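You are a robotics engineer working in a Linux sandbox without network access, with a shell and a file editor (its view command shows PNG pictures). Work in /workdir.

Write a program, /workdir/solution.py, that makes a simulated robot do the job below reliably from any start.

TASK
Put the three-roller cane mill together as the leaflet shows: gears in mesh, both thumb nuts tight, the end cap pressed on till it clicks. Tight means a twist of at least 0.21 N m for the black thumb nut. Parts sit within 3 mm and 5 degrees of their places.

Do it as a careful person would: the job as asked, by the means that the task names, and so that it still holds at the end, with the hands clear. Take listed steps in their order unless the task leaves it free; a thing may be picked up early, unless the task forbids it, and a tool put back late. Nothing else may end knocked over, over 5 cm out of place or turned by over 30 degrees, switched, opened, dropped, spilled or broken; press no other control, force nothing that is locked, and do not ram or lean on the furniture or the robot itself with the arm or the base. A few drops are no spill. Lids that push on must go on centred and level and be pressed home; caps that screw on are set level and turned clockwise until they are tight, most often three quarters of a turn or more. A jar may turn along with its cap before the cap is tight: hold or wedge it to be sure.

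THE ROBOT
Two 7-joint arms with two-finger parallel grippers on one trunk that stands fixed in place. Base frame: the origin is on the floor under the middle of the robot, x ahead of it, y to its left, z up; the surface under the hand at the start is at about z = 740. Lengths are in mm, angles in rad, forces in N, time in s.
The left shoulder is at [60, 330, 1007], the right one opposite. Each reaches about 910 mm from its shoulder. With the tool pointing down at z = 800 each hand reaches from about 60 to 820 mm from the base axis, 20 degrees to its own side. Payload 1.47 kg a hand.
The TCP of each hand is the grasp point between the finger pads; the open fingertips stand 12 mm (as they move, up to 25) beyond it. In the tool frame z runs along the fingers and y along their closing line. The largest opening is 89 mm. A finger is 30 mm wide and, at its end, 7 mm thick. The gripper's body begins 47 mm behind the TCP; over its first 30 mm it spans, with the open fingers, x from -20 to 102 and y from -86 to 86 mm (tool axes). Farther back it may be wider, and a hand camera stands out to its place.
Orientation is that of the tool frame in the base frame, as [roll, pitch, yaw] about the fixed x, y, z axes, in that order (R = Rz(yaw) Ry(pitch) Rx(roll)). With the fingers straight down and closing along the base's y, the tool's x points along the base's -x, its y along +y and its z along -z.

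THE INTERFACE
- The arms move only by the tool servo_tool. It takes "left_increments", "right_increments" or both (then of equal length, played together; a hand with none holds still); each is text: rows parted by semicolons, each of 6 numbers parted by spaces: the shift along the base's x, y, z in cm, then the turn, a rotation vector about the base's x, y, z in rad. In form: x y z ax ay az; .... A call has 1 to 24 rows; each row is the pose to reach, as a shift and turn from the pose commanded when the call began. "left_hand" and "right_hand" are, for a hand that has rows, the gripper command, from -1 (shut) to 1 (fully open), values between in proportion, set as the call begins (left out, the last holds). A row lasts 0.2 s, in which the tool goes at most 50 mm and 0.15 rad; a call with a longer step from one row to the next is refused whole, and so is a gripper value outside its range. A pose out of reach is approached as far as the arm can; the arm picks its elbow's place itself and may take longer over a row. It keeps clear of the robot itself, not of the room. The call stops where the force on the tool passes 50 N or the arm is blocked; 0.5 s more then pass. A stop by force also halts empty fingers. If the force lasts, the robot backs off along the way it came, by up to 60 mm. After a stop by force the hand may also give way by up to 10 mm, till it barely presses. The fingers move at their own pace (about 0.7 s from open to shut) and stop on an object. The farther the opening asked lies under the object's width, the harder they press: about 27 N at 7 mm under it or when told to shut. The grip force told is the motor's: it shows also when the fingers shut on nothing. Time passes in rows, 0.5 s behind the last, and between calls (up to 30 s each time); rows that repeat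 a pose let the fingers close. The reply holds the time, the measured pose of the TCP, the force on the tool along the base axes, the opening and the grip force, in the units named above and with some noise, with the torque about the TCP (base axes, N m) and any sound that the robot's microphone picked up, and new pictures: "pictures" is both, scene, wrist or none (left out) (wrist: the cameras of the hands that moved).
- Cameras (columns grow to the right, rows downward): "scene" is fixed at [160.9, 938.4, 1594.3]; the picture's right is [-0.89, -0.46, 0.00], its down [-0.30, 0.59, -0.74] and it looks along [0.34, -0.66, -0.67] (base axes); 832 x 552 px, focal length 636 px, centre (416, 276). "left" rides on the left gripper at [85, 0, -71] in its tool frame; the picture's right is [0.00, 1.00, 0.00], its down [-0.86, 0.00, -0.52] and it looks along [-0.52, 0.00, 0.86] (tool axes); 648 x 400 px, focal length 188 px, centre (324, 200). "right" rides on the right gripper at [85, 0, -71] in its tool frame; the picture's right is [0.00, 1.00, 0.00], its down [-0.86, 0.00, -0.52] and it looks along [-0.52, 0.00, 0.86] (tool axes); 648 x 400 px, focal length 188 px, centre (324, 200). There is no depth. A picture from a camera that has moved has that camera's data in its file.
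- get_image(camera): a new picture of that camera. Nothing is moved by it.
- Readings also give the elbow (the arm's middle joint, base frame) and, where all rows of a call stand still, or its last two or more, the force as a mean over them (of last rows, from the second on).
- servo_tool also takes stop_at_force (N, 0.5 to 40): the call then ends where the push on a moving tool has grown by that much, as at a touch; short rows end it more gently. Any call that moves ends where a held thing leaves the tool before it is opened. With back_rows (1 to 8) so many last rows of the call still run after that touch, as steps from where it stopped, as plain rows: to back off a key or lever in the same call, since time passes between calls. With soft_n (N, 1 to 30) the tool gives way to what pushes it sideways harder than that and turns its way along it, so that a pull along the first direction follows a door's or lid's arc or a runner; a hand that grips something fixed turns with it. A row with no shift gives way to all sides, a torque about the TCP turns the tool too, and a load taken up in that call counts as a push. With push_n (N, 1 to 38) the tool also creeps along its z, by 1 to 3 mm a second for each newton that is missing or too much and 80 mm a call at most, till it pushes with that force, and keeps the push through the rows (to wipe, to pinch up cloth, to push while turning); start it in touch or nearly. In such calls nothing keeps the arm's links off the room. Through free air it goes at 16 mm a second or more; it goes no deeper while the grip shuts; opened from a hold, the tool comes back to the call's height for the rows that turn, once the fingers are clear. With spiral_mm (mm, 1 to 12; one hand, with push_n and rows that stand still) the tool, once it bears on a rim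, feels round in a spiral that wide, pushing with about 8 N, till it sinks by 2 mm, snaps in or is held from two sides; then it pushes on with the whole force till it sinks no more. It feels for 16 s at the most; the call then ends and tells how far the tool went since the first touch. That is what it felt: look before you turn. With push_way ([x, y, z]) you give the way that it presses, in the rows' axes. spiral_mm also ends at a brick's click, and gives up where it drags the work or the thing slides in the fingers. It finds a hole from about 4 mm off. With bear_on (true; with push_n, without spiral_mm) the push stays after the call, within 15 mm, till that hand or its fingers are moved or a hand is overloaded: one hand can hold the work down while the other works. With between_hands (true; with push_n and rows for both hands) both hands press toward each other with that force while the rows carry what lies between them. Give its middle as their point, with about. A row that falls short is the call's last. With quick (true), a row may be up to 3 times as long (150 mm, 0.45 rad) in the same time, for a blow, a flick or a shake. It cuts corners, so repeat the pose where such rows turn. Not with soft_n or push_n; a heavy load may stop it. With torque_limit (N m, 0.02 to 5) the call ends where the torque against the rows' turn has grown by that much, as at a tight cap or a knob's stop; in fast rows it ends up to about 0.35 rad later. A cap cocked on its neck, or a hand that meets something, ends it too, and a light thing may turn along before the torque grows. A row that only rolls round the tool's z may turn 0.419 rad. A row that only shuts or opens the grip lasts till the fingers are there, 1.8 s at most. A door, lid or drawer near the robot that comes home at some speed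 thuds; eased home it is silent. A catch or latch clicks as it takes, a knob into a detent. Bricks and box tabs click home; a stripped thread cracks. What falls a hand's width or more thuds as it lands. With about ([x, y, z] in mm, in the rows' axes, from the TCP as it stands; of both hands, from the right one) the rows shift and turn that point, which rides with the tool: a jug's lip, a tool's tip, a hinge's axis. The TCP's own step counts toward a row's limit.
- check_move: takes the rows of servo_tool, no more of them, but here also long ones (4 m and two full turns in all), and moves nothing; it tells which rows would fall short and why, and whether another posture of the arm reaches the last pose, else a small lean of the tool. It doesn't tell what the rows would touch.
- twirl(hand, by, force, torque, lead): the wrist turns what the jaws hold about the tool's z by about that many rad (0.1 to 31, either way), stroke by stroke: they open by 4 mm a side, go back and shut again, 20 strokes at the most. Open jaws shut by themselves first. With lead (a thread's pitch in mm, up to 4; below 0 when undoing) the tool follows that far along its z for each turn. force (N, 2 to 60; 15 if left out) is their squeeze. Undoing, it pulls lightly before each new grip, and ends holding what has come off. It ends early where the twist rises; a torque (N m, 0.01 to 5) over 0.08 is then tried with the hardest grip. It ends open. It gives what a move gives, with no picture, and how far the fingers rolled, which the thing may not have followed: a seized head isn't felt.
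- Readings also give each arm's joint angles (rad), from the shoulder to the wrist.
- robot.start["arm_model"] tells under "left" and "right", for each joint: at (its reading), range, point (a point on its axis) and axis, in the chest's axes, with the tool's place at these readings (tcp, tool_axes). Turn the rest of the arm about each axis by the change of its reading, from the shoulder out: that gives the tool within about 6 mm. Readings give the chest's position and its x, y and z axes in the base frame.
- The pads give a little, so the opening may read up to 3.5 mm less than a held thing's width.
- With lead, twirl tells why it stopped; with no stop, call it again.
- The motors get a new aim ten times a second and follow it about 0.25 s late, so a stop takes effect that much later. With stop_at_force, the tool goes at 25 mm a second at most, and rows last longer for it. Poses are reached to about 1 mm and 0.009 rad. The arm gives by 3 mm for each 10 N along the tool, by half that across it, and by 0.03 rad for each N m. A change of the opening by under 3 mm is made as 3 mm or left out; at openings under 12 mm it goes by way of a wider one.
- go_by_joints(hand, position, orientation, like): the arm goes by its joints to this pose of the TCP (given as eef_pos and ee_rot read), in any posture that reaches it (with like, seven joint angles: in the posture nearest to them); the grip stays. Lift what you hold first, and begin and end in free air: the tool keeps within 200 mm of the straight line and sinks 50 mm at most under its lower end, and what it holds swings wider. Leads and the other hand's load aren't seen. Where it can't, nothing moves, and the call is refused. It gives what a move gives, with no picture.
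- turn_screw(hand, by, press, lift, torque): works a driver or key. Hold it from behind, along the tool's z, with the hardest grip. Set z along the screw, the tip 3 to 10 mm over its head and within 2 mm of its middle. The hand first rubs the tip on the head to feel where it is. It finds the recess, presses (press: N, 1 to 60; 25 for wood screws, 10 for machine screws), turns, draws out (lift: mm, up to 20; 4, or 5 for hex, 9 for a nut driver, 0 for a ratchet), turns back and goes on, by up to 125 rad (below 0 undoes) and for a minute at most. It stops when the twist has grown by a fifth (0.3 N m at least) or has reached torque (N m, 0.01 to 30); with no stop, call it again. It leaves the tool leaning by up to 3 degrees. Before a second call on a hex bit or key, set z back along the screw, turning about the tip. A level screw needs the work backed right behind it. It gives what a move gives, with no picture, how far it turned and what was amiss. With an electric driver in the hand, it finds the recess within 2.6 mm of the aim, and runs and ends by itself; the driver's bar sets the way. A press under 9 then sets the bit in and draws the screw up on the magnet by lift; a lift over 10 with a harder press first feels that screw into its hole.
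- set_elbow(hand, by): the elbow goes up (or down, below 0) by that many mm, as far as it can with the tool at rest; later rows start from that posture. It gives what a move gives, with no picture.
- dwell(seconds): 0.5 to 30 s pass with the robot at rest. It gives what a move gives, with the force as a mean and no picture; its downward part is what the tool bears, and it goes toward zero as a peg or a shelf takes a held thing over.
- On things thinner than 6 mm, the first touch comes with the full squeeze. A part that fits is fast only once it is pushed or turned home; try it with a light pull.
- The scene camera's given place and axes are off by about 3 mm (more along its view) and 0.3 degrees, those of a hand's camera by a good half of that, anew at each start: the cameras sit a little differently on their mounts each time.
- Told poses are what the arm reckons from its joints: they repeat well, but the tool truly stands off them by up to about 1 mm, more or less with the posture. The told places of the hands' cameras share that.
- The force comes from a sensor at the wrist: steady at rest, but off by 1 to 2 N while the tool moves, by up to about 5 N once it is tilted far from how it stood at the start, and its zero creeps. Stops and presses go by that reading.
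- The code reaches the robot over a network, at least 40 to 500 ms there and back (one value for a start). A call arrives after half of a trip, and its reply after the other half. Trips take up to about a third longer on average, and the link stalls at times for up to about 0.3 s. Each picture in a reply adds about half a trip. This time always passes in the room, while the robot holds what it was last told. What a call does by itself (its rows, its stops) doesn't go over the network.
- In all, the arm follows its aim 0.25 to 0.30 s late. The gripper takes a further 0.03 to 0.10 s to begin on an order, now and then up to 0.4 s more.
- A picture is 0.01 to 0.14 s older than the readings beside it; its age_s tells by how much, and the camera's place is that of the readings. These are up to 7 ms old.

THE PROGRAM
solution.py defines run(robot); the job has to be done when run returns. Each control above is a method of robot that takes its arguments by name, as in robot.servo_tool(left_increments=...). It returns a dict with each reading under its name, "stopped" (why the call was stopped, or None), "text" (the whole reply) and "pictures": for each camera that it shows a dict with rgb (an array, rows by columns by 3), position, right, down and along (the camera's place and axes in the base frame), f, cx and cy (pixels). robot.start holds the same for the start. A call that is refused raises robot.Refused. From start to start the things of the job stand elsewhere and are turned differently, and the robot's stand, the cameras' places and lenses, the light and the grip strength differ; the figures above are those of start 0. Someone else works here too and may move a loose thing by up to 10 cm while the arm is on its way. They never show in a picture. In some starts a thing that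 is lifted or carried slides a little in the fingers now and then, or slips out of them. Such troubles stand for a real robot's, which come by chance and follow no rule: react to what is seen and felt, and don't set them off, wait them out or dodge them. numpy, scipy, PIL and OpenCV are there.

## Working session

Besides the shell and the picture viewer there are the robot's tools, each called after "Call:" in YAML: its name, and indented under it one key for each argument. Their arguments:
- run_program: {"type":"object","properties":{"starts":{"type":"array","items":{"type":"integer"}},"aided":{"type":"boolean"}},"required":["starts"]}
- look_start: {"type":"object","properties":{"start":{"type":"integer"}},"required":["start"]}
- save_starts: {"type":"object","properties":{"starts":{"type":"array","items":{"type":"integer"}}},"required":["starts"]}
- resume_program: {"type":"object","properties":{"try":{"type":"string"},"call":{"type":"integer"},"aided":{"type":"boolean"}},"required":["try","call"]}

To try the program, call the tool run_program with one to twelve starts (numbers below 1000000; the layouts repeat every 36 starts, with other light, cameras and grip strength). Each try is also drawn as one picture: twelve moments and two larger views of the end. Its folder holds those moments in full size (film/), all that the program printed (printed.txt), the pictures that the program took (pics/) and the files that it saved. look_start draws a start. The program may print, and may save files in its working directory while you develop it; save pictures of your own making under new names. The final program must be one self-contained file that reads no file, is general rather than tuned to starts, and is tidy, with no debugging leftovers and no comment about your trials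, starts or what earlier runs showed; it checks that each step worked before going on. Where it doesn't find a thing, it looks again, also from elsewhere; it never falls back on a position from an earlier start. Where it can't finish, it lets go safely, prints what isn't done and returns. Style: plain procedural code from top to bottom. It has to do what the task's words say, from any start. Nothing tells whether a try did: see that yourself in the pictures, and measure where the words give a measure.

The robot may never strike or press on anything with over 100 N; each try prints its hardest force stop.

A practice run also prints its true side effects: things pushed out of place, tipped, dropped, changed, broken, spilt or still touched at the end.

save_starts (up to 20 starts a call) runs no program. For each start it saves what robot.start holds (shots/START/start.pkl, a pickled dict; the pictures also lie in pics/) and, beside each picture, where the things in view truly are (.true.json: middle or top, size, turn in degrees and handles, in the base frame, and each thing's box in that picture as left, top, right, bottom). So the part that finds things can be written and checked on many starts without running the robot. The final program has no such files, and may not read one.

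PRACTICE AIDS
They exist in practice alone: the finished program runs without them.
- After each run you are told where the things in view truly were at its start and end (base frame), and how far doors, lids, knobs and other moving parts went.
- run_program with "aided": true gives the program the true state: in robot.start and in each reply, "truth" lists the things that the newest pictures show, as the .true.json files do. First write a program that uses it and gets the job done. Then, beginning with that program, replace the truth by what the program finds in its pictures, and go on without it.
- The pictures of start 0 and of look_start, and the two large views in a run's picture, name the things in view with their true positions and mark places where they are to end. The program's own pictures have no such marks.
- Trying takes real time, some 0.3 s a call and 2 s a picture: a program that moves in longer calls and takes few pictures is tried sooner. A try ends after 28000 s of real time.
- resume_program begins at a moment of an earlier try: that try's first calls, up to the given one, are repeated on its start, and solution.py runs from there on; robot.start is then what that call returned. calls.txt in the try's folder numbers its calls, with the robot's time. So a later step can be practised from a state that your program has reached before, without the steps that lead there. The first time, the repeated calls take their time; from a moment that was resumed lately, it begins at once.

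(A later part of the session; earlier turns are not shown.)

Call:
run_program:
  starts: [3,5,8,13,18,21,25,33]
  aided: true

```text
start 3: the program ran to its end; ended at 1887 s after 785 calls; force stops 0; side effects: none; picture: runs/027_start3/film.png
truly, at the start (base frame, mm): red mill bed middle [532.0, 103.0, 798.0], turned -89.0 degrees; pale short roller middle [521.0, 308.0, 799.0], turned 11.0 degrees; brass bush middle [378.0, 458.0, 751.0], turned 116.0 degrees; yellow gear middle [662.0, 69.0, 746.0], turned -54.0 degrees; dark long roller middle [478.0, 380.0, 810.0], turned -175.0 degrees; brass bush middle [524.0, 486.0, 751.0], turned -116.0 degrees; yellow gear middle [555.0, -115.0, 746.0], turned 41.0 degrees; pale short roller middle [748.0, 526.0, 799.0], turned -80.0 degrees; brass bush middle [684.0, 331.0, 751.0], turned 84.0 degrees; yellow gear middle [685.0, -333.0, 746.0], turned -110.0 degrees; aluminium pillar middle [682.0, 275.0, 777.0], turned 108.0 degrees; aluminium pillar middle [651.0, 216.0, 777.0], turned 158.0 degrees; red bridge plate middle [413.0, 115.0, 747.0], turned -88.0 degrees; mill crank middle [417.0, -73.0, 767.0], turned 175.0 degrees; black thumb nut middle [326.0, 109.0, 747.0], turned -175.0 degrees; black thumb nut middle [537.0, -192.0, 747.0], turned 49.0 degrees
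truly, at the end (base frame, mm): red mill bed middle [532.0, 103.0, 798.0], turned -89.0 degrees; pale short roller middle [533.0, 55.0, 815.0], turned 15.0 degrees; brass bush middle [533.0, 55.0, 846.0], turned 95.0 degrees; yellow gear middle [533.0, 102.0, 863.0], turned 1.0 degrees; dark long roller middle [532.0, 102.0, 826.0], turned -179.0 degrees; brass bush middle [532.0, 103.0, 846.0], turned -164.0 degrees; yellow gear middle [530.0, 151.0, 862.0], turned 16.0 degrees; pale short roller middle [531.0, 150.0, 815.0], turned -164.0 degrees; brass bush middle [474.0, 458.0, 751.0], turned 142.0 degrees; yellow gear middle [533.0, 55.0, 863.0], turned 15.0 degrees; aluminium pillar middle [534.0, -15.0, 797.0], turned 78.0 degrees; aluminium pillar middle [529.0, 221.0, 797.0], turned 144.0 degrees; red bridge plate middle [532.0, 103.0, 841.0], turned -89.0 degrees; mill crank middle [618.0, 368.0, 760.0], turned -162.0 degrees; black thumb nut middle [326.0, 109.0, 747.0], turned -175.0 degrees; black thumb nut middle [537.0, -192.0, 747.0], turned 49.0 degrees
Trying again: let fall: bush
Trying again: let fall: bush
Trying again: the left arm fell short
Trying again: it found no way there; nothing moved
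Trying again: it found no way there; nothing moved
GIVEUP bush 48
Trying again: it found no way there; nothing moved
Trying again: it found no way there; nothing moved
Trying again: it found no way there; nothing moved
Trying again: it found no way there; nothing moved
Trying again: it found no way there; nothing moved
GIVEUP nut -118
Trying again: it found no way there; nothing moved
Trying again: it found no way there; nothing moved
Trying again: it found no way there; nothing moved
Trying again: it found no way there; nothing moved
Trying again: it found no way there; nothing moved
GIVEUP nut 118
Trying again: it found no way there; nothing moved
Trying again: let fall: gear
Trying again: let fall: gear
Trying again: let fall: crank
Trying again: the crank is not where it was
Trying again: no crank is found
Trying again: the crank is not where it was
Trying again: no crank is found
GIVEUP crank 0
Not done: a cap is not fitted.

start 5: the program ran to its end; ended at 273 s after 96 calls; force stops 0; side effects: none; picture: runs/027_start5/film.png
truly, at the start (base frame, mm): red mill bed middle [577.0, 124.0, 798.0], turned -80.0 degrees; pale short roller middle [569.0, 475.0, 799.0], turned 171.0 degrees; brass bush middle [731.0, 94.0, 751.0], turned 91.0 degrees; yellow gear middle [705.0, -88.0, 746.0], turned 2.0 degrees; dark long roller middle [857.0, 433.0, 810.0], turned -178.0 degrees; brass bush middle [469.0, 299.0, 751.0], turned 96.0 degrees; yellow gear middle [809.0, -203.0, 746.0], turned 72.0 degrees; pale short roller middle [420.0, 498.0, 799.0], turned 43.0 degrees; brass bush middle [783.0, 601.0, 751.0], turned 38.0 degrees; yellow gear middle [654.0, -266.0, 746.0], turned 79.0 degrees; aluminium pillar middle [746.0,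 363.0, 777.0], turned -61.0 degrees; aluminium pillar middle [720.0, 245.0, 777.0], turned 32.0 degrees; red bridge plate middle [442.0, 131.0, 747.0], turned 86.0 degrees; mill crank middle [503.0, -159.0, 771.0], turned -56.0 degrees; black thumb nut middle [605.0, -124.0, 747.0], turned -43.0 degrees; black thumb nut middle [725.0, 162.0, 747.0], turned -104.0 degrees
truly, at the end (base frame, mm): red mill bed middle [577.0, 124.0, 798.0], turned -80.0 degrees; pale short roller middle [569.0, 475.0, 799.0], turned 171.0 degrees; brass bush middle [731.0, 94.0, 751.0], turned 91.0 degrees; yellow gear middle [705.0, -88.0, 746.0], turned 2.0 degrees; dark long roller middle [596.0, 329.0, 763.0], turned -177.0 degrees; brass bush middle [469.0, 299.0, 751.0], turned 96.0 degrees; yellow gear middle [809.0, -203.0, 746.0], turned 72.0 degrees; pale short roller middle [420.0, 498.0, 799.0], turned 43.0 degrees; brass bush middle [783.0, 601.0, 751.0], turned 38.0 degrees; yellow gear middle [654.0, -266.0, 746.0], turned 79.0 degrees; aluminium pillar middle [746.0, 363.0, 777.0], turned -61.0 degrees; aluminium pillar middle [720.0, 245.0, 777.0], turned 32.0 degrees; red bridge plate middle [442.0, 131.0, 747.0], turned 86.0 degrees; mill crank middle [503.0, -159.0, 771.0], turned -56.0 degrees; black thumb nut middle [605.0, -124.0, 747.0], turned -43.0 degrees; black thumb nut middle [725.0, 162.0, 747.0], turned -104.0 degrees
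Trying again: let fall: dark roller
Trying again: the fingers met something beside the dark roller
Trying again: the fingers met something beside the dark roller
Trying again: the fingers met something beside the dark roller
GIVEUP dark roller 0
Not done: a dark roller is not fitted; a pale roller is not fitted; a pale roller is not fitted; a pillar is not fitted; a pillar is not fitted; a plate is not fitted; a bush is not fitted; a bush is not fitted; a bush is not fitted; a nut is not fitted; a nut is not fitted; a gear is not fitted; a gear is not fitted; a gear is not fitted; a crank is not fitted; a cap is not fitted.

start 8: the program ran to its end; ended at 3098 s after 1085 calls; force stops 0; side effects: none; picture: runs/027_start8/film.png
truly, at the start (base frame, mm): red mill bed middle [537.0, 124.0, 798.0], turned -86.0 degrees; pale short roller middle [439.0, 458.0, 799.0], turned 59.0 degrees; brass bush middle [359.0, 450.0, 751.0], turned -73.0 degrees; yellow gear middle [532.0, -118.0, 746.0], turned 111.0 degrees; dark long roller middle [689.0, 366.0, 810.0], turned -77.0 degrees; brass bush middle [513.0, 634.0, 751.0], turned -8.0 degrees; yellow gear middle [511.0, -221.0, 746.0], turned -70.0 degrees; pale short roller middle [445.0, 547.0, 799.0], turned 50.0 degrees; brass bush middle [520.0, 390.0, 751.0], turned -112.0 degrees; yellow gear middle [616.0, -238.0, 746.0], turned -62.0 degrees; aluminium pillar middle [411.0, 387.0, 777.0], turned 146.0 degrees; aluminium pillar middle [719.0, 457.0, 777.0], turned -71.0 degrees; red bridge plate middle [409.0, 122.0, 747.0], turned -87.0 degrees; mill crank middle [329.0, -13.0, 767.0], turned -71.0 degrees; black thumb nut middle [694.0, 87.0, 747.0], turned -150.0 degrees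; black thumb nut middle [719.0, -50.0, 747.0], turned 33.0 degrees
truly, at the end (base frame, mm): red mill bed middle [537.0, 124.0, 798.0], turned -86.0 degrees; pale short roller middle [541.0, 76.0, 815.0], turned 18.0 degrees; brass bush middle [541.0, 76.0, 846.0], turned -127.0 degrees; yellow gear middle [537.0, 124.0, 863.0], turned 95.0 degrees; dark long roller middle [537.0, 124.0, 826.0], turned -85.0 degrees; yellow gear middle [533.0, 171.0, 862.0], turned -71.0 degrees; pale short roller middle [533.0, 171.0, 815.0], turned 20.0 degrees; yellow gear middle [541.0, 77.0, 863.0], turned 18.0 degrees; aluminium pillar middle [529.0, 241.0, 797.0], turned 120.0 degrees; aluminium pillar middle [547.0, 6.0, 797.0], turned -111.0 degrees; red bridge plate middle [537.0, 124.0, 841.0], turned -85.0 degrees; mill crank middle [543.0, 64.0, 897.0], turned -85.0 degrees; black thumb nut middle [546.0, 6.0, 855.0], turned 83.0 degrees; green end cap middle [402.0, -53.0, 748.0], turned -147.0 degrees; wooden roller holder middle [610.0, 450.0, 749.0], turned -90.0 degrees
Trying again: let fall: bush
Trying again: no bush is found
Trying again: the bush is not where it was
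Trying again: no bush is found
Trying again: no bush is found
Trying again: no bush is found
GIVEUP bush 48
Trying again: let fall: nut
Trying again: the right arm fell short
Trying again: the right arm fell short
Trying again: the nut can be neither taken nor slid
Trying again: no nut is found
Trying again: the nut can be neither taken nor slid
GIVEUP nut 118
Trying again: let fall: gear
Trying again: let fall: gear
Trying again: the crank slipped out of the fingers
Trying again: let fall: crank
Trying again: the crank slipped out of the fingers
Trying again: let fall: cap
Trying again: the cap lies otherwise than it seemed
GIVEUP cap 0
The mill is together.

start 13: the program ran to its end; ended at 2372 s after 865 calls; force stops 0; side effects: none; picture: runs/027_start13/film.png
truly, at the start (base frame, mm): red mill bed middle [527.0, 230.0, 798.0], turned -92.0 degrees; pale short roller middle [474.0, 544.0, 799.0], turned 6.0 degrees; brass bush middle [703.0, 181.0, 751.0], turned 137.0 degrees; yellow gear middle [543.0, -83.0, 746.0], turned 70.0 degrees; dark long roller middle [700.0, 350.0, 810.0], turned 127.0 degrees; brass bush middle [413.0, 563.0, 751.0], turned -91.0 degrees; yellow gear middle [628.0, -43.0, 746.0], turned 79.0 degrees; pale short roller middle [394.0, 455.0, 799.0], turned 74.0 degrees; brass bush middle [477.0, 431.0, 751.0], turned 133.0 degrees; yellow gear middle [570.0, -172.0, 746.0], turned -123.0 degrees; aluminium pillar middle [547.0, 507.0, 777.0], turned -128.0 degrees; aluminium pillar middle [335.0, 360.0, 777.0], turned 141.0 degrees; red bridge plate middle [393.0, 157.0, 747.0], turned 91.0 degrees; mill crank middle [455.0, -24.0, 771.0], turned -92.0 degrees; black thumb nut middle [659.0,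 262.0, 747.0], turned -122.0 degrees; black thumb nut middle [346.0, -155.0, 747.0], turned 114.0 degrees
truly, at the end (base frame, mm): red mill bed middle [527.0, 230.0, 798.0], turned -92.0 degrees; pale short roller middle [528.0, 277.0, 815.0], turned -77.0 degrees; yellow gear middle [529.0, 277.0, 863.0], turned 13.0 degrees; dark long roller middle [527.0, 230.0, 826.0], turned 179.0 degrees; brass bush middle [525.0, 182.0, 846.0], turned -168.0 degrees; yellow gear middle [527.0, 229.0, 863.0], turned -2.0 degrees; pale short roller middle [525.0, 182.0, 815.0], turned 13.0 degrees; brass bush middle [527.0, 230.0, 846.0], turned 77.0 degrees; yellow gear middle [525.0, 182.0, 863.0], turned -77.0 degrees; aluminium pillar middle [522.0, 112.0, 797.0], turned 170.0 degrees; aluminium pillar middle [531.0, 348.0, 797.0], turned 124.0 degrees; red bridge plate middle [526.0, 230.0, 841.0], turned 88.0 degrees; mill crank middle [580.0, 351.0, 762.0], turned 1.0 degrees; black thumb nut middle [523.0, 112.0, 855.0], turned -84.0 degrees; black thumb nut middle [530.0, 348.0, 855.0], turned -142.0 degrees; green end cap middle [593.0, 282.0, 748.0], turned 122.0 degrees
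Trying again: let fall: dark roller
Trying again: let fall: pale roller
Trying again: let fall: plate
Trying again: let fall: bush
Trying again: the bush slipped out of the fingers
Trying again: let fall: gear
Trying again: let fall: crank
Trying again: the fingers missed the crank
Trying again: the fingers missed the crank
Trying again: the fingers missed the crank
Trying again: the crank is not where it was
GIVEUP crank 0
Trying again: the cap slipped out of the fingers
Trying again: the cap is not where it was
Trying again: the cap is not where it was
Trying again: the cap is not where it was
Trying again: the cap is not where it was
GIVEUP cap 0
The mill is together.

start 18: the program ran to its end; ended at 1790 s after 681 calls; force stops 0; side effects: none; picture: runs/027_start18/film.png
truly, at the start (base frame, mm): red mill bed middle [535.0, 151.0, 798.0], turned 91.0 degrees; pale short roller middle [766.0, 571.0, 799.0], turned 35.0 degrees; brass bush middle [447.0, 547.0, 751.0], turned -9.0 degrees; yellow gear middle [679.0, 177.0, 746.0], turned 118.0 degrees; dark long roller middle [534.0, 369.0, 810.0], turned -15.0 degrees; brass bush middle [396.0, 421.0, 751.0], turned 81.0 degrees; yellow gear middle [357.0, -143.0, 746.0], turned 6.0 degrees; pale short roller middle [503.0, 456.0, 799.0], turned -81.0 degrees; brass bush middle [343.0, 515.0, 751.0], turned -123.0 degrees; yellow gear middle [455.0, -269.0, 746.0], turned -101.0 degrees; aluminium pillar middle [334.0, 424.0, 777.0], turned 113.0 degrees; aluminium pillar middle [542.0, 593.0, 777.0], turned 98.0 degrees; red bridge plate middle [415.0, 235.0, 747.0], turned -104.0 degrees; mill crank middle [479.0, -126.0, 771.0], turned -63.0 degrees; black thumb nut middle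 [435.0, -12.0, 747.0], turned -32.0 degrees; black thumb nut middle [744.0, -240.0, 747.0], turned -45.0 degrees
truly, at the end (base frame, mm): red mill bed middle [535.0, 151.0, 798.0], turned 91.0 degrees; pale short roller middle [535.0, 199.0, 815.0], turned -74.0 degrees; yellow gear middle [535.0, 199.0, 863.0], turned 106.0 degrees; dark long roller middle [535.0, 150.0, 827.0], turned 0.0 degrees; yellow gear middle [535.0, 150.0, 863.0], turned -90.0 degrees; pale short roller middle [535.0, 103.0, 816.0], turned -164.0 degrees; brass bush middle [535.0, 103.0, 846.0], turned 161.0 degrees; yellow gear middle [536.0, 102.0, 863.0], turned -74.0 degrees; aluminium pillar middle [534.0, 269.0, 797.0], turned 70.0 degrees; aluminium pillar middle [537.0, 33.0, 797.0], turned 43.0 degrees; red bridge plate middle [535.0, 151.0, 841.0], turned -89.0 degrees; mill crank middle [536.0, 90.0, 897.0], turned -90.0 degrees; black thumb nut middle [537.0, 33.0, 855.0], turned 30.0 degrees; black thumb nut middle [534.0, 269.0, 855.0], turned 89.0 degrees; green end cap middle [536.0, 149.0, 897.0], turned 38.0 degrees; wooden roller holder middle [611.0, 450.0, 749.0], turned -90.0 degrees
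Trying again: let fall: bush
Trying again: let fall: bush
Trying again: the bush is not where it was
Trying again: the bush slipped out of the fingers
Trying again: let fall: gear
Trying again: let fall: gear
Trying again: the gear is not where it was
The mill is together.

start 21: the program ran to its end; ended at 3135 s after 1004 calls; force stops 0; side effects: none; picture: runs/027_start21/film.png
truly, at the start (base frame, mm): red mill bed middle [549.0, 242.0, 798.0], turned -90.0 degrees; pale short roller middle [529.0, 437.0, 799.0], turned 64.0 degrees; brass bush middle [407.0, 726.0, 751.0], turned 129.0 degrees; yellow gear middle [696.0, 193.0, 746.0], turned 102.0 degrees; dark long roller middle [615.0, 710.0, 810.0], turned -72.0 degrees; brass bush middle [371.0, 369.0, 751.0], turned -1.0 degrees; yellow gear middle [635.0, 23.0, 746.0], turned -44.0 degrees; pale short roller middle [454.0, 562.0, 799.0], turned -12.0 degrees; brass bush middle [457.0, 465.0, 751.0], turned 130.0 degrees; yellow gear middle [517.0, -146.0, 746.0], turned -87.0 degrees; aluminium pillar middle [548.0, 509.0, 777.0], turned 131.0 degrees; aluminium pillar middle [665.0, 301.0, 777.0], turned -34.0 degrees; red bridge plate middle [346.0, 157.0, 747.0], turned -102.0 degrees; mill crank middle [436.0, 279.0, 767.0], turned -97.0 degrees; black thumb nut middle [587.0, -87.0, 747.0], turned -173.0 degrees; black thumb nut middle [639.0, 118.0, 747.0], turned 102.0 degrees
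truly, at the end (base frame, mm): red mill bed middle [549.0, 242.0, 798.0], turned -90.0 degrees; pale short roller middle [550.0, 289.0, 815.0], turned 104.0 degrees; brass bush middle [550.0, 289.0, 846.0], turned 121.0 degrees; yellow gear middle [549.0, 242.0, 863.0], turned -179.0 degrees; dark long roller middle [549.0, 242.0, 826.0], turned -90.0 degrees; brass bush middle [519.0, 13.0, 756.0], turned -120.0 degrees; yellow gear middle [550.0, 290.0, 863.0], turned -76.0 degrees; pale short roller middle [549.0, 194.0, 815.0], turned -76.0 degrees; yellow gear middle [549.0, 194.0, 862.0], turned -76.0 degrees; aluminium pillar middle [550.0, 360.0, 797.0], turned 86.0 degrees; aluminium pillar middle [549.0, 124.0, 797.0], turned -35.0 degrees; red bridge plate middle [549.0, 242.0, 841.0], turned -90.0 degrees; mill crank middle [351.0, 266.0, 754.0], turned -57.0 degrees; black thumb nut middle [549.0, 124.0, 855.0], turned 160.0 degrees; black thumb nut middle [549.0, 360.0, 855.0], turned -168.0 degrees; green end cap middle [753.0, 367.0, 751.0], turned -91.0 degrees
Trying again: let fall: bush
Trying again: let fall: bush
Trying again: the bush slipped out of the fingers
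GIVEUP bush -48
Trying again: let fall: nut
Trying again: let fall: gear
Trying again: the gear slipped out of the fingers
Trying again: let fall: crank
Trying again: the fingers met something beside the crank
Trying again: the fingers met something beside the crank
Trying again: the fingers met something beside the crank
GIVEUP crank 0
Trying again: let fall: cap
Trying again: the cap is not where it was
Trying again: the cap is not where it was
Trying again: the cap is not where it was
GIVEUP cap 0
The mill is together.

start 25: the program ran to its end; ended at 2892 s after 999 calls; force stops 0; side effects: none; picture: runs/027_start25/film.png
truly, at the start (base frame, mm): red mill bed middle [532.0, 228.0, 798.0], turned -91.0 degrees; pale short roller middle [409.0, 449.0, 799.0], turned -87.0 degrees; brass bush middle [476.0, 506.0, 751.0], turned -119.0 degrees; yellow gear middle [643.0, 72.0, 746.0], turned -121.0 degrees; dark long roller middle [382.0, 522.0, 810.0], turned 141.0 degrees; brass bush middle [452.0, 684.0, 751.0], turned -93.0 degrees; yellow gear middle [383.0, 9.0, 746.0], turned -96.0 degrees; pale short roller middle [524.0, 711.0, 799.0], turned -163.0 degrees; brass bush middle [439.0, 228.0, 751.0], turned -70.0 degrees; yellow gear middle [533.0, -11.0, 746.0], turned 170.0 degrees; aluminium pillar middle [446.0, 584.0, 777.0], turned -83.0 degrees; aluminium pillar middle [689.0, 516.0, 777.0], turned -178.0 degrees; red bridge plate middle [359.0, 237.0, 747.0], turned -92.0 degrees; mill crank middle [674.0, -83.0, 767.0], turned -6.0 degrees; black thumb nut middle [713.0, 152.0, 747.0], turned -19.0 degrees; black thumb nut middle [635.0, 363.0, 747.0], turned 35.0 degrees
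truly, at the end (base frame, mm): red mill bed middle [532.0, 228.0, 798.0], turned -91.0 degrees; pale short roller middle [533.0, 277.0, 815.0], turned -76.0 degrees; yellow gear middle [533.0, 228.0, 863.0], turned -91.0 degrees; dark long roller middle [532.0, 228.0, 826.0], turned 89.0 degrees; yellow gear middle [532.0, 180.0, 863.0], turned -166.0 degrees; pale short roller middle [531.0, 180.0, 815.0], turned 104.0 degrees; brass bush middle [532.0, 180.0, 846.0], turned -27.0 degrees; yellow gear middle [533.0, 277.0, 863.0], turned -76.0 degrees; aluminium pillar middle [530.0, 110.0, 797.0], turned -136.0 degrees; aluminium pillar middle [496.0, 360.0, 766.0], turned -147.0 degrees; red bridge plate middle [533.0, 228.0, 841.0], turned -91.0 degrees; mill crank middle [539.0, 372.0, 788.0], turned -133.0 degrees; black thumb nut middle [590.0, 258.0, 756.0], turned 145.0 degrees; black thumb nut middle [530.0, 110.0, 855.0], turned 59.0 degrees; green end cap middle [532.0, 228.0, 896.0], turned 84.0 degrees; wooden roller holder middle [610.0, 550.0, 749.0], turned -90.0 degrees
Trying again: let fall: pillar
Trying again: the pillar is not where it was
Trying again: the pillar is not where it was
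Trying again: the pillar can be neither taken nor slid
Trying again: the pillar is not where it was
GIVEUP pillar 118
Trying again: let fall: bush
Trying again: let fall: nut
Trying again: no nut is found
  return _methods._mean(a, axis=axis, dtype=dtype,
  ret = um.true_divide(
Trying again: the fingers missed the nut
Trying again: the nut is not where it was
Trying again: the nut lies otherwise than it seemed
GIVEUP nut 118
Trying again: let fall: gear
Trying again: the gear is not where it was
Trying again: no gear is found
Trying again: let fall: crank
Trying again: the crank is not where it was
Trying again: the crank is not where it was
Trying again: the crank is not where it was
GIVEUP crank 0
Trying again: let fall: cap
The mill is together.

start 33: the program ran to its end; ended at 3059 s after 1128 calls; force stops 0; side effects: none; picture: runs/027_start33/film.png
truly, at the start (base frame, mm): red mill bed middle [581.0, 293.0, 798.0], turned -92.0 degrees; pale short roller middle [465.0, 595.0, 799.0], turned -110.0 degrees; brass bush middle [680.0, 370.0, 751.0], turned -79.0 degrees; yellow gear middle [721.0, 149.0, 746.0], turned 24.0 degrees; dark long roller middle [566.0, 514.0, 810.0], turned 71.0 degrees; brass bush middle [594.0, 772.0, 751.0], turned -104.0 degrees; yellow gear middle [697.0, -122.0, 746.0], turned -14.0 degrees; pale short roller middle [382.0, 393.0, 799.0], turned -8.0 degrees; brass bush middle [539.0, 659.0, 751.0], turned 51.0 degrees; yellow gear middle [570.0, -138.0, 746.0], turned 31.0 degrees; aluminium pillar middle [555.0, 587.0, 777.0], turned -137.0 degrees; aluminium pillar middle [433.0, 527.0, 777.0], turned 43.0 degrees; red bridge plate middle [453.0, 306.0, 747.0], turned -93.0 degrees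; mill crank middle [396.0, 77.0, 767.0], turned -95.0 degrees; black thumb nut middle [479.0, 93.0, 747.0], turned 28.0 degrees; black thumb nut middle [565.0, 63.0, 747.0], turned 139.0 degrees
truly, at the end (base frame, mm): red mill bed middle [581.0, 293.0, 798.0], turned -92.0 degrees; pale short roller middle [579.0, 246.0, 816.0], turned -167.0 degrees; brass bush middle [582.0, 341.0, 846.0], turned -124.0 degrees; dark long roller middle [581.0, 293.0, 826.0], turned -2.0 degrees; pale short roller middle [582.0, 341.0, 815.0], turned -25.0 degrees; yellow gear middle [642.0, 489.0, 764.0], turned 31.0 degrees; aluminium pillar middle [577.0, 176.0, 797.0], turned 162.0 degrees; aluminium pillar middle [508.0, 268.0, 764.0], turned 69.0 degrees; red bridge plate middle [581.0, 293.0, 841.0], turned -92.0 degrees; mill crank middle [579.0, 232.0, 897.0], turned -92.0 degrees; black thumb nut middle [577.0, 175.0, 855.0], turned -153.0 degrees; green end cap middle [598.0, 61.0, 751.0], turned -60.0 degrees; wooden roller holder middle [660.0, 600.0, 749.0], turned -90.0 degrees
Trying again: the pale roller has shifted in the fingers
Trying again: let fall: pillar
Trying again: the pillar is not where it was
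Trying again: the pillar is not where it was
Trying again: the pillar is not where it was
Trying again: the pillar is not where it was
GIVEUP pillar 118
Trying again: let fall: nut
Trying again: the nut lies otherwise than it seemed
Trying again: the nut is not where it was
Trying again: the nut lies otherwise than it seemed
Trying again: the nut lies otherwise than it seemed
Trying again: the fingers met something beside the nut
GIVEUP nut 118
Trying again: let fall: gear
Trying again: the gear is not where it was
Trying again: the gear is not where it was
Trying again: the fingers missed the gear
Trying again: the fingers missed the gear
GIVEUP gear 48
Trying again: the gear slipped out of the fingers
Trying again: let fall: crank
Trying again: the cap slipped out of the fingers
Trying again: the cap lies otherwise than it seemed
Trying again: the cap lies otherwise than it seemed
Trying again: the cap lies otherwise than it seemed
GIVEUP cap 0
The mill is together.
```

```bash
cd /workdir; ls; wc -l src/*; ls tries 2>/dev/null | tail -20; cat lg; cat lr; cat build.sh
```

```text
build.sh
chaos_data.py
dev.py
drops.py
gfit.py
lg
lib0.py
lib1.py
lr
mont.py
pics
py
resume.py
runs
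shots
smoke.py
solution.py
src
start0
sub.py
t.py
tchaos.py
tfind.py
theld.py
tplan.py
v
vt.py
    20 src/00_head.py
    38 src/05_dev.py
   162 src/10_geom.py
   102 src/15_shapes.py
   136 src/20_vision.py
    67 src/30_hand.py
   306 src/40_find.py
   252 src/50_move.py
   283 src/60_plan.py
   209 src/70_look.py
   455 src/80_job.py
  2030 total
#!/bin/bash
# lg RUN [pattern] [width]
grep -E "${2:-.}" runs/$1/log.txt | sed 's/stopped in row \([0-9]*\)[^:]*: the force on the tool changed[^|]*/TOUCH\1/; s/stopped in row \([0-9]*\)[^:]*: the force on the tool passed[^|]*/FORCE\1/; s/stopped in row \([0-9]*\)[^:]*: /STOP\1 /; s/ q \[[^]]*\]//; s/  follow left/L/; s/  follow right/R/; s/, /,/g' | cut -c1-${3:-200}
#!/bin/bash
# lr RUN from to [width] [exclude]: log lines of calls from..to
./lg $1 . ${4:-200} | awk -v a=$2 -v b=$3 '{n=substr($2,2)+0; if (n>=a && n<=b) print}' | grep -vE "${5:-^$}"
#!/bin/bash
# build.sh          -> dev solution.py ; build.sh final -> solution.py without dev lines
cd /workdir
if [ "$1" = final ]; then cat $(ls src/*.py | grep -v dev) | grep -v '#DEV$' > solution.py
else cat src/*.py $2 > solution.py; fi
python -c "import ast;ast.parse(open('solution.py').read())" && wc -l solution.py
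```

```bash
cd /workdir; cat src/00_head.py src/05_dev.py src/10_geom.py src/15_shapes.py
```

```text
"""Puts the three-roller cane mill together as its leaflet shows.

The parts are found by fitting their shapes to the wrist cameras' pictures. Each is then picked up,
measured in the fingers, set into its seat by feel and looked at again. Lengths are in mm.
"""
import cv2
import numpy as np
from numpy.linalg import inv, norm
from scipy.spatial.transform import Rotation

HANDS = ('left', 'right')
TABLE = 740.0
FULL_OPENING = 88.8
TIGHT = 0.3   # N m, to which the thumb nuts are turned
PATIENCE = 16  # how many tries in a row may leave no further part fitted
UP = np.array([0.0, 0.0, 1.0])

NOW = {}      # the robot and its latest reading
ARMS = {}     # per hand: its model, its camera's mount and what it holds
THINGS = []   # what is known to be on the table: kind, pose, and for a fitted part its seat on the bed


import time as _time
NOW['calls'] = 0
_LOG = []
def _fmt(a):
    if isinstance(a, np.ndarray):
        if a.shape == (4, 4):
            return '<%.1f %.1f %.1f|%.1f %.1f %.1f>' % (*a[:3, 3], *np.degrees(Rotation.from_matrix(a[:3, :3] @ rot((1e-5, 2e-5, 0))).as_euler('xyz')))
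        return str(np.round(a, 2).tolist())
    if isinstance(a, (float, np.floating)): return '%.2f' % a
    return str(a).replace('np.float64', '').replace('np.float32', '')
def note(*a):
    line = '%6.1f #%d ' % (NOW.get('reading', {}).get('clock', 0), NOW.get('calls', 0)) + ' '.join(_fmt(x) for x in a)
    if 'robot' in NOW:
        with open('log.txt', 'a') as f: f.write(line + '\n')
    _LOG.append(line)

import pickle as _pickle, re as _re
def extra_text():
    t = NOW['reading']['text']
    return ' | '.join(l for l in t.split('\n') if l and not _re.match(r'(clock|left|right|chest|stopped)', l))[:400]
def dev_view(view, hand):
    with open('views.pkl', 'ab') as f:
        _pickle.dump(dict(name=view['name'], hand=hand, opening=gap(hand), held=ARMS[hand]['held'], things=THINGS, truth=NOW.get('truth'),
                          mount=ARMS[hand]['mount'], tool=view.get('tool')), f)
def dev_draw(tag, view, items, zoom=3, pad=25):
    P = np.vstack([project(view, outline(s, p, view)[0]) for s, p in items] + [np.zeros((0, 2))])
    if not len(P): return
    lo = np.maximum(P.min(0) - pad, 0).astype(int); hi = np.minimum(P.max(0) + pad, view['size']).astype(int)
    im = (255 * (np.clip(view['image'][lo[1]:hi[1], lo[0]:hi[0]], 0, 255) / 255) ** .75).astype(np.uint8)
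    z = min(zoom, 740 / im.shape[1], 500 / im.shape[0]); im = cv2.resize(im, None, fx=z, fy=z, interpolation=cv2.INTER_CUBIC)
    for p in P:
        q = np.maximum(np.round((p - lo + .5) * z - .5).astype(int), 0); im[q[1]:q[1] + 1 + (z > 2.5), q[0]:q[0] + 1 + (z > 2.5)] = (0, 255, 255)
    cv2.putText(im, view['name'][:3] + ' ' + tag, (2, 12), 0, .45, (255, 255, 255))
    cv2.imwrite('fit_%s_%s.jpg' % (view['name'], tag.replace(' ', '_')), im[..., ::-1], [1, 92])
def dev_state():
    with open('state_%03d.pkl' % NOW['calls'], 'wb') as f: _pickle.dump((THINGS, ARMS, NOW['calls'], NOW['reading'] | {'pictures': {}}, {k: v for k, v in NOW.items() if k not in ('robot', 'reading', 'calls', 'upto')}), f)


# ---------------------------------------------------------------- frames

def rot(vector):
    return cv2.Rodrigues(np.array(vector, float))[0]


def rot_vector(matrix):
    return Rotation.from_matrix(matrix).as_rotvec()


def frame(place=(0, 0, 0), turn=(0, 0, 0)):
    """A 4x4 pose from a place and a rotation vector or matrix."""
    pose = np.eye(4)
    pose[:3, :3] = turn if np.ndim(turn) == 2 else rot(turn)
    pose[:3, 3] = place
    return pose


def upright(x, y, z, yaw=0.0):
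    return frame((x, y, z), (0, 0, yaw))


def apply(pose, points):
    return np.asarray(points, float) @ pose[:3, :3].T + pose[:3, 3]


def shifted(pose, by):
    return frame(pose[:3, 3] + by, pose[:3, :3])


def turned(pose, vector, about):
    """The pose turned by a rotation vector about a point."""
    return frame(about) @ frame(turn=vector) @ frame(-np.asarray(about, float)) @ pose


def yaw_of(pose):
    return np.arctan2(pose[1, 0], pose[0, 0])


def lean_of(pose):
    return np.arccos(np.clip(pose[2, 2], -1, 1))


def quarter_turns(pose):
    """How many quarter turns a part is from standing on its foot."""
    return round(lean_of(pose) / (np.pi / 2))


def wrap(angle, period=2 * np.pi):
    return (angle + period / 2) % period - period / 2


def heading(angle):
    return np.array([np.cos(angle), np.sin(angle), 0.0])


# ---------------------------------------------------------------- solids

def cylinder(radius, z0, z1, stuff=None, x=0.0, edged=True):
    return dict(round=True, stuff=stuff, edged=edged, mid=np.array([x, 0, (z0 + z1) / 2]),
                half=np.array([radius, radius, (z1 - z0) / 2]))


def box(x0, x1, y0, y1, z0, z1, stuff=None, edged=True):
    low, high = np.array([x0, y0, z0], float), np.array([x1, y1, z1], float)
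    return dict(round=False, stuff=stuff, edged=edged, mid=(low + high) / 2, half=np.abs(high - low) / 2)


def ring(radius, z, x=0.0, y=0.0):
    a = np.linspace(0, 2 * np.pi, 37)
    return np.c_[x + radius * np.cos(a), y + radius * np.sin(a), np.full(37, z)]


def oblong(half_x, half_y, z, x=0.0, y=0.0):
    corners = np.array([[1, 1], [-1, 1], [-1, -1], [1, -1], [1, 1]]) * [half_x, half_y]
    return np.c_[corners + [x, y], np.full(5, z)]


def solid_lines(solid, eye):
    """The lines along which a solid shows edges to an eye."""
    (x, y, z), (a, b, c) = solid['mid'], solid['half']
    if solid['round']:
        lines = [ring(a, z - c, x, y), ring(a, z + c, x, y)]
        spread = np.arccos(min(1.0, a / max(np.hypot(eye[0] - x, eye[1] - y), 1e-6)))
        toward = np.arctan2(eye[1] - y, eye[0] - x)
        feet = [[x, y, z - c] + a * heading(toward + s * spread) for s in (-1, 1) if spread]
    else:
        lines = [oblong(a, b, z - c, x, y), oblong(a, b, z + c, x, y)]
        feet = lines[0][:4]
    return lines + [np.array([foot, foot + [0, 0, 2 * c]]) for foot in feet]


def along_lines(lines, spacing):
    """Evenly spread points on polylines, and the lines' directions there."""
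    points, ways = [], []
    for line in lines:
        steps = np.diff(line, axis=0)
        lengths = norm(steps, axis=1)
        ends = np.cumsum(lengths)
        count = max(1, int(round(ends[-1] / spacing)))
        at = (np.arange(count) + 0.5) * ends[-1] / count
        k = np.searchsorted(ends, at)
        ways.append(steps[k] / lengths[k, None])
        points.append(line[k + 1] - ways[-1] * (ends[k] - at)[:, None])
    return np.vstack(points), np.vstack(ways)


def entry(solid, eye, rays, grow=0.0):
    """The t at which each line eye + t * ray enters the solid; inf where it misses."""
    start, half = eye - solid['mid'], solid['half'] + grow
    with np.errstate(all='ignore'):
        a, b = (-half - start) / rays, (half - start) / rays
        near, far = np.maximum.reduce(list(np.minimum(a, b).T)), np.minimum.reduce(list(np.maximum(a, b).T))
        if solid['round']:
            aa, bb = (rays[:, :2] ** 2).sum(1), rays[:, :2] @ start[:2]
            root = np.sqrt(bb * bb - aa * (start[:2] @ start[:2] - half[0] ** 2))
            near, far = np.maximum(near, (-bb - root) / aa), np.minimum(far, (root - bb) / aa)
        return np.where((near < far) & (far > 0), near, np.inf)


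def hidden(points, eye, bodies, grow):
    """Which points are hidden from the eye by bodies, each given as (shape, pose)."""
    result, rays = np.zeros(len(points), bool), points - eye
    squares = (rays * rays).sum(1)
    for shape, pose in bodies:
        middle = apply(pose, shape['middle']) - eye
        part = np.clip(rays @ middle / squares, 0, 1)
        near = np.flatnonzero(part * (part * squares - 2 * rays @ middle) + middle @ middle < (shape['radius'] + 3) ** 2)
        if len(near):
            start, turned_rays = (eye - pose[:3, 3]) @ pose[:3, :3], rays[near] @ pose[:3, :3]
            for solid in shape['solids']:
                result[near] |= entry(solid, start, turned_rays, grow) < 1
    return result


def distance(solids, pose, points):
    """Signed distance from each point to the nearest of the solids."""
    local = apply(inv(pose), points)
    best = np.full(local.shape[:-1], np.inf)
    for solid in solids:
        d = np.abs(local - solid['mid'])
        if solid['round']:
            d = np.stack([np.hypot(d[..., 0], d[..., 1]), d[..., 2]], -1) - solid['half'][1:]
        else:
            d = d - solid['half']
        best = np.minimum(best, norm(np.maximum(d, 0), axis=-1) + np.minimum(d.max(-1), 0))
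    return best


def cloud(solids, spacing):
    """Points all over the solids' surfaces."""
    points = []
    for solid in solids:
        half = solid['half']
        grid = np.stack(np.meshgrid(*[np.linspace(-h, h, int(2 * h / spacing) + 2) for h in half]), -1).reshape(-1, 3)
        grid = grid[(np.abs(grid) > half - 1e-6).any(1)]
        if solid['round']:
            grid[:, :2] *= (np.abs(grid[:, :2]).max(1) / (norm(grid[:, :2], axis=1) + 1e-9))[:, None]
        points.append(grid + solid['mid'])
    return np.vstack(points)


# ---------------------------------------------------------------- the parts

LYING, UPSIDE_DOWN = (0, np.pi / 2, 0), (0, np.pi, 0)


def resting(points, turn):
    """The pose in which points, so turned, rest on the ground."""
    return frame(-UP * (points @ rot(turn).T)[:, 2].min(), turn)


def make_shape(solids, lines=(), bulk=(), turns=(), **facts):
    """A part on its foot: solids and edge lines as they are seen, and further bulk to keep clear of.

    It is looked for by the colour of its first solid, standing or in the rests that the turns give.
    period is the turn about z after which the part is the same again (0 if it is round).
    """
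    points = cloud(list(solids) + list(bulk), 3.0)
    low, high = points.min(0), points.max(0)
    marks = [(s['stuff'], cloud([dict(s, half=s['half'] * 0.8)], s['half'].max() / 3)) for s in solids if s['stuff']]
    return dict(dict(period=0.0, shiny=False, ends=[np.eye(4)]), solids=solids, lines=list(lines), cloud=points, marks=marks,
                top=high[2], middle=(low + high) / 2, radius=norm(high - low) / 2, squat=bool(turns) and high[2] < 30,
                tall=high[2] > 50,
                rests=[np.eye(4)] + [resting(points, turn) for turn in turns], **facts)


def roller_shape(stuff, square_top, *pin):
    return make_shape([cylinder(22.4, 14.5, 76, stuff), cylinder(8, 0, 14.5), cylinder(8, 76, 102),
                       cylinder(6.3, 102, square_top, 'steel', edged=False), *pin], turns=[LYING])


def square_shape(top, *pin):
    """The square end of a roller's shaft."""
    return make_shape([box(-5.6, 5.6, -5.6, 5.6, 102, top - 1.3), *pin], [oblong(4.6, 4.6, top)], period=np.pi / 2)


def gear_shape():
    flank = np.array([[18.9, 5.1, 12], [19.6, 1.7, 12], [24, 1.3, 12], [26.2, 0.4, 12]])
    tooth = np.vstack([flank * [1, -1, 1], flank[::-1]])
    teeth = np.vstack([tooth[1:] @ rot(UP * k * np.pi / 6).T for k in range(12)])
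    return make_shape([cylinder(19.5, 0, 12, 'yellow', edged=False), cylinder(26, 0, 11.5, edged=False)],
                      [teeth, oblong(6.9, 6.9, 12)], [cylinder(27.3, 0, 12)], period=np.pi / 2)


def leaflet_shape():
    """The leaflet leans on its prop, and is known by the red view from above in its corner."""
    sheet = make_shape([box(21, 70, -194, -57, -1, 0, 'red'), box(0, 300, -210.5, 210.5, -1, 0, 'steel')], period=2 * np.pi)
    return dict(sheet, rests=[frame((0, 0, 3), (0, -np.pi / 3, 0))])


SHAFTS, STUDS = (0, -48, 48), (-118, 118)
SHAPES = {
    'bed': make_shape([box(-140, 140, -50, 50, 0, 12, 'red')]
                      + [cylinder(15, 12, 26, 'yellow', x, edged=False) for x in SHAFTS]
                      + [cylinder(4, 18, 116, x=x) for x in STUDS],
                      [ring(15, 26, x) for x in SHAFTS], [box(-86, 86, -43, 43, 12, 24)], period=np.pi),
    'plate': make_shape([box(-135, 135, -20, 20, 0, 14, 'red')],
                        [ring(12.2, 14, x) for x in SHAFTS] + [ring(4.6, 14, x) for x in STUDS], period=np.pi),
    'leaflet': leaflet_shape(),
    'rack': make_shape([box(-110, 110, -30, 30, 0, 18, 'wood')], [ring(8.3, 18, x) for x in (-80, 0, 80)], period=np.pi),
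    'dark roller': roller_shape('dark', 131, cylinder(3.7, 131, 140, edged=False)),
    'pale roller': roller_shape('wood', 119),
    'block': make_shape([box(-22, 22, -20, 20, 0, 10, 'wood')], period=np.pi),
    'crank': make_shape([box(12, 112, -7.8, 7.8, 10.5, 17.5, 'black'), cylinder(14.9, 0, 17.9, 'black'),
                         cylinder(9, 18, 61.7, 'wood', 118, edged=False), cylinder(12, 32, 52, x=118, edged=False)],
                        [oblong(6.6, 6.6, 17.9), ring(9.05, 61.7, 118)], [box(112, 128, -8, 8, 10, 18)],
                        turns=[(0, 0.087, 0), (1.57, 0.02, -0.02), (-1.57, 0.02, 0.02)], period=2 * np.pi),
    'gear': gear_shape(),
    'bush': make_shape([cylinder(15.1, 13, 22, 'yellow'), cylinder(15.9, 13, 21), cylinder(11, 0, 13)],
                       [ring(8.15, 22), ring(8.15, 0)], turns=[(0, 1.22, 0), LYING, UPSIDE_DOWN]),
    'nut': make_shape([cylinder(15.7, 4, 15, 'black'), cylinder(11, 0, 4, edged=False)],
                      [ring(4.15, 15), ring(4.15, 0), ring(10.9, 0)], turns=[LYING, UPSIDE_DOWN]),
    'cap': make_shape([cylinder(10.85, 0, 13.6, 'green')], [ring(4.3, 0)], [cylinder(7, 13, 16)], [LYING, UPSIDE_DOWN]),
    'pillar': make_shape([cylinder(11.3, z, z + 2, 'steel', edged=False) for z in (72, 0)] + [cylinder(11.9, 0.7, 73.3, 'steel')],
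                         [ring(11.3, 74), ring(5.8, 74), ring(5.8, 0.5)], turns=[LYING], shiny=True,
                         ends=[np.eye(4), frame(UP * 74, UPSIDE_DOWN)]),
}
SQUARES = {'dark roller': square_shape(131, cylinder(3.8, 131, 140)), 'pale roller': square_shape(119)}
LEAST_LIKENESS = {'bed': 0.45, 'plate': 0.55, 'leaflet': 0.35, 'rack': 0.45, 'dark roller': 0.35, 'pale roller': 0.35,
                  'block': 0.3, 'crank': 0.38, 'gear': 0.26, 'bush': 0.43, 'nut': 0.43, 'cap': 0.43, 'pillar': 0.36}
COUNTS = {'pale roller': 2, 'gear': 3, 'bush': 3, 'nut': 2, 'pillar': 2}

# Mean and spread of each stuff's lightness, redness and yellowness, as logs against the table top's.
COLOURS = {
    'table': ((-0.05, 0.0, 0.0), (0.3, 0.035, 0.04)),
    'red': ((-0.8, 0.62, -0.03), (0.5, 0.2, 0.12)),
    'yellow': ((-0.5, 0.17, 0.8), (0.55, 0.08, 0.27)),
    'wood': ((-0.15, 0.17, 0.22), (0.3, 0.07, 0.08)),
    'dark': ((-0.95, 0.13, 0.1), (0.3, 0.06, 0.1)),
    'black': ((-1.15, -0.06, -0.14), (0.35, 0.06, 0.08)),
    'steel': ((-0.15, -0.04, -0.13), (0.35, 0.04, 0.06)),
    'green': ((-0.6, -0.6, 0.25), (0.5, 0.25, 0.2)),
}
SUNLIGHT = 1.4  # how much lighter a stuff may be beside the glare of a sunbeam

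# The leaflet's steps: each part's kind, and where along the bed it goes.
STEPS = [[('dark roller', 0), ('pale roller', -48), ('pale roller', 48)], [('pillar', x) for x in STUDS], [('plate', 0)],
         [('bush', x) for x in SHAFTS], [('nut', x) for x in STUDS], [('gear', x) for x in SHAFTS[::-1]],
         [('crank', 0)], [('cap', 0)]]
SEAT_HEIGHTS = {'dark roller': 16, 'pale roller': 16, 'pillar': 20, 'plate': 94, 'bush': 95, 'nut': 108,
                'gear': 117, 'crank': 129, 'cap': 148}
```

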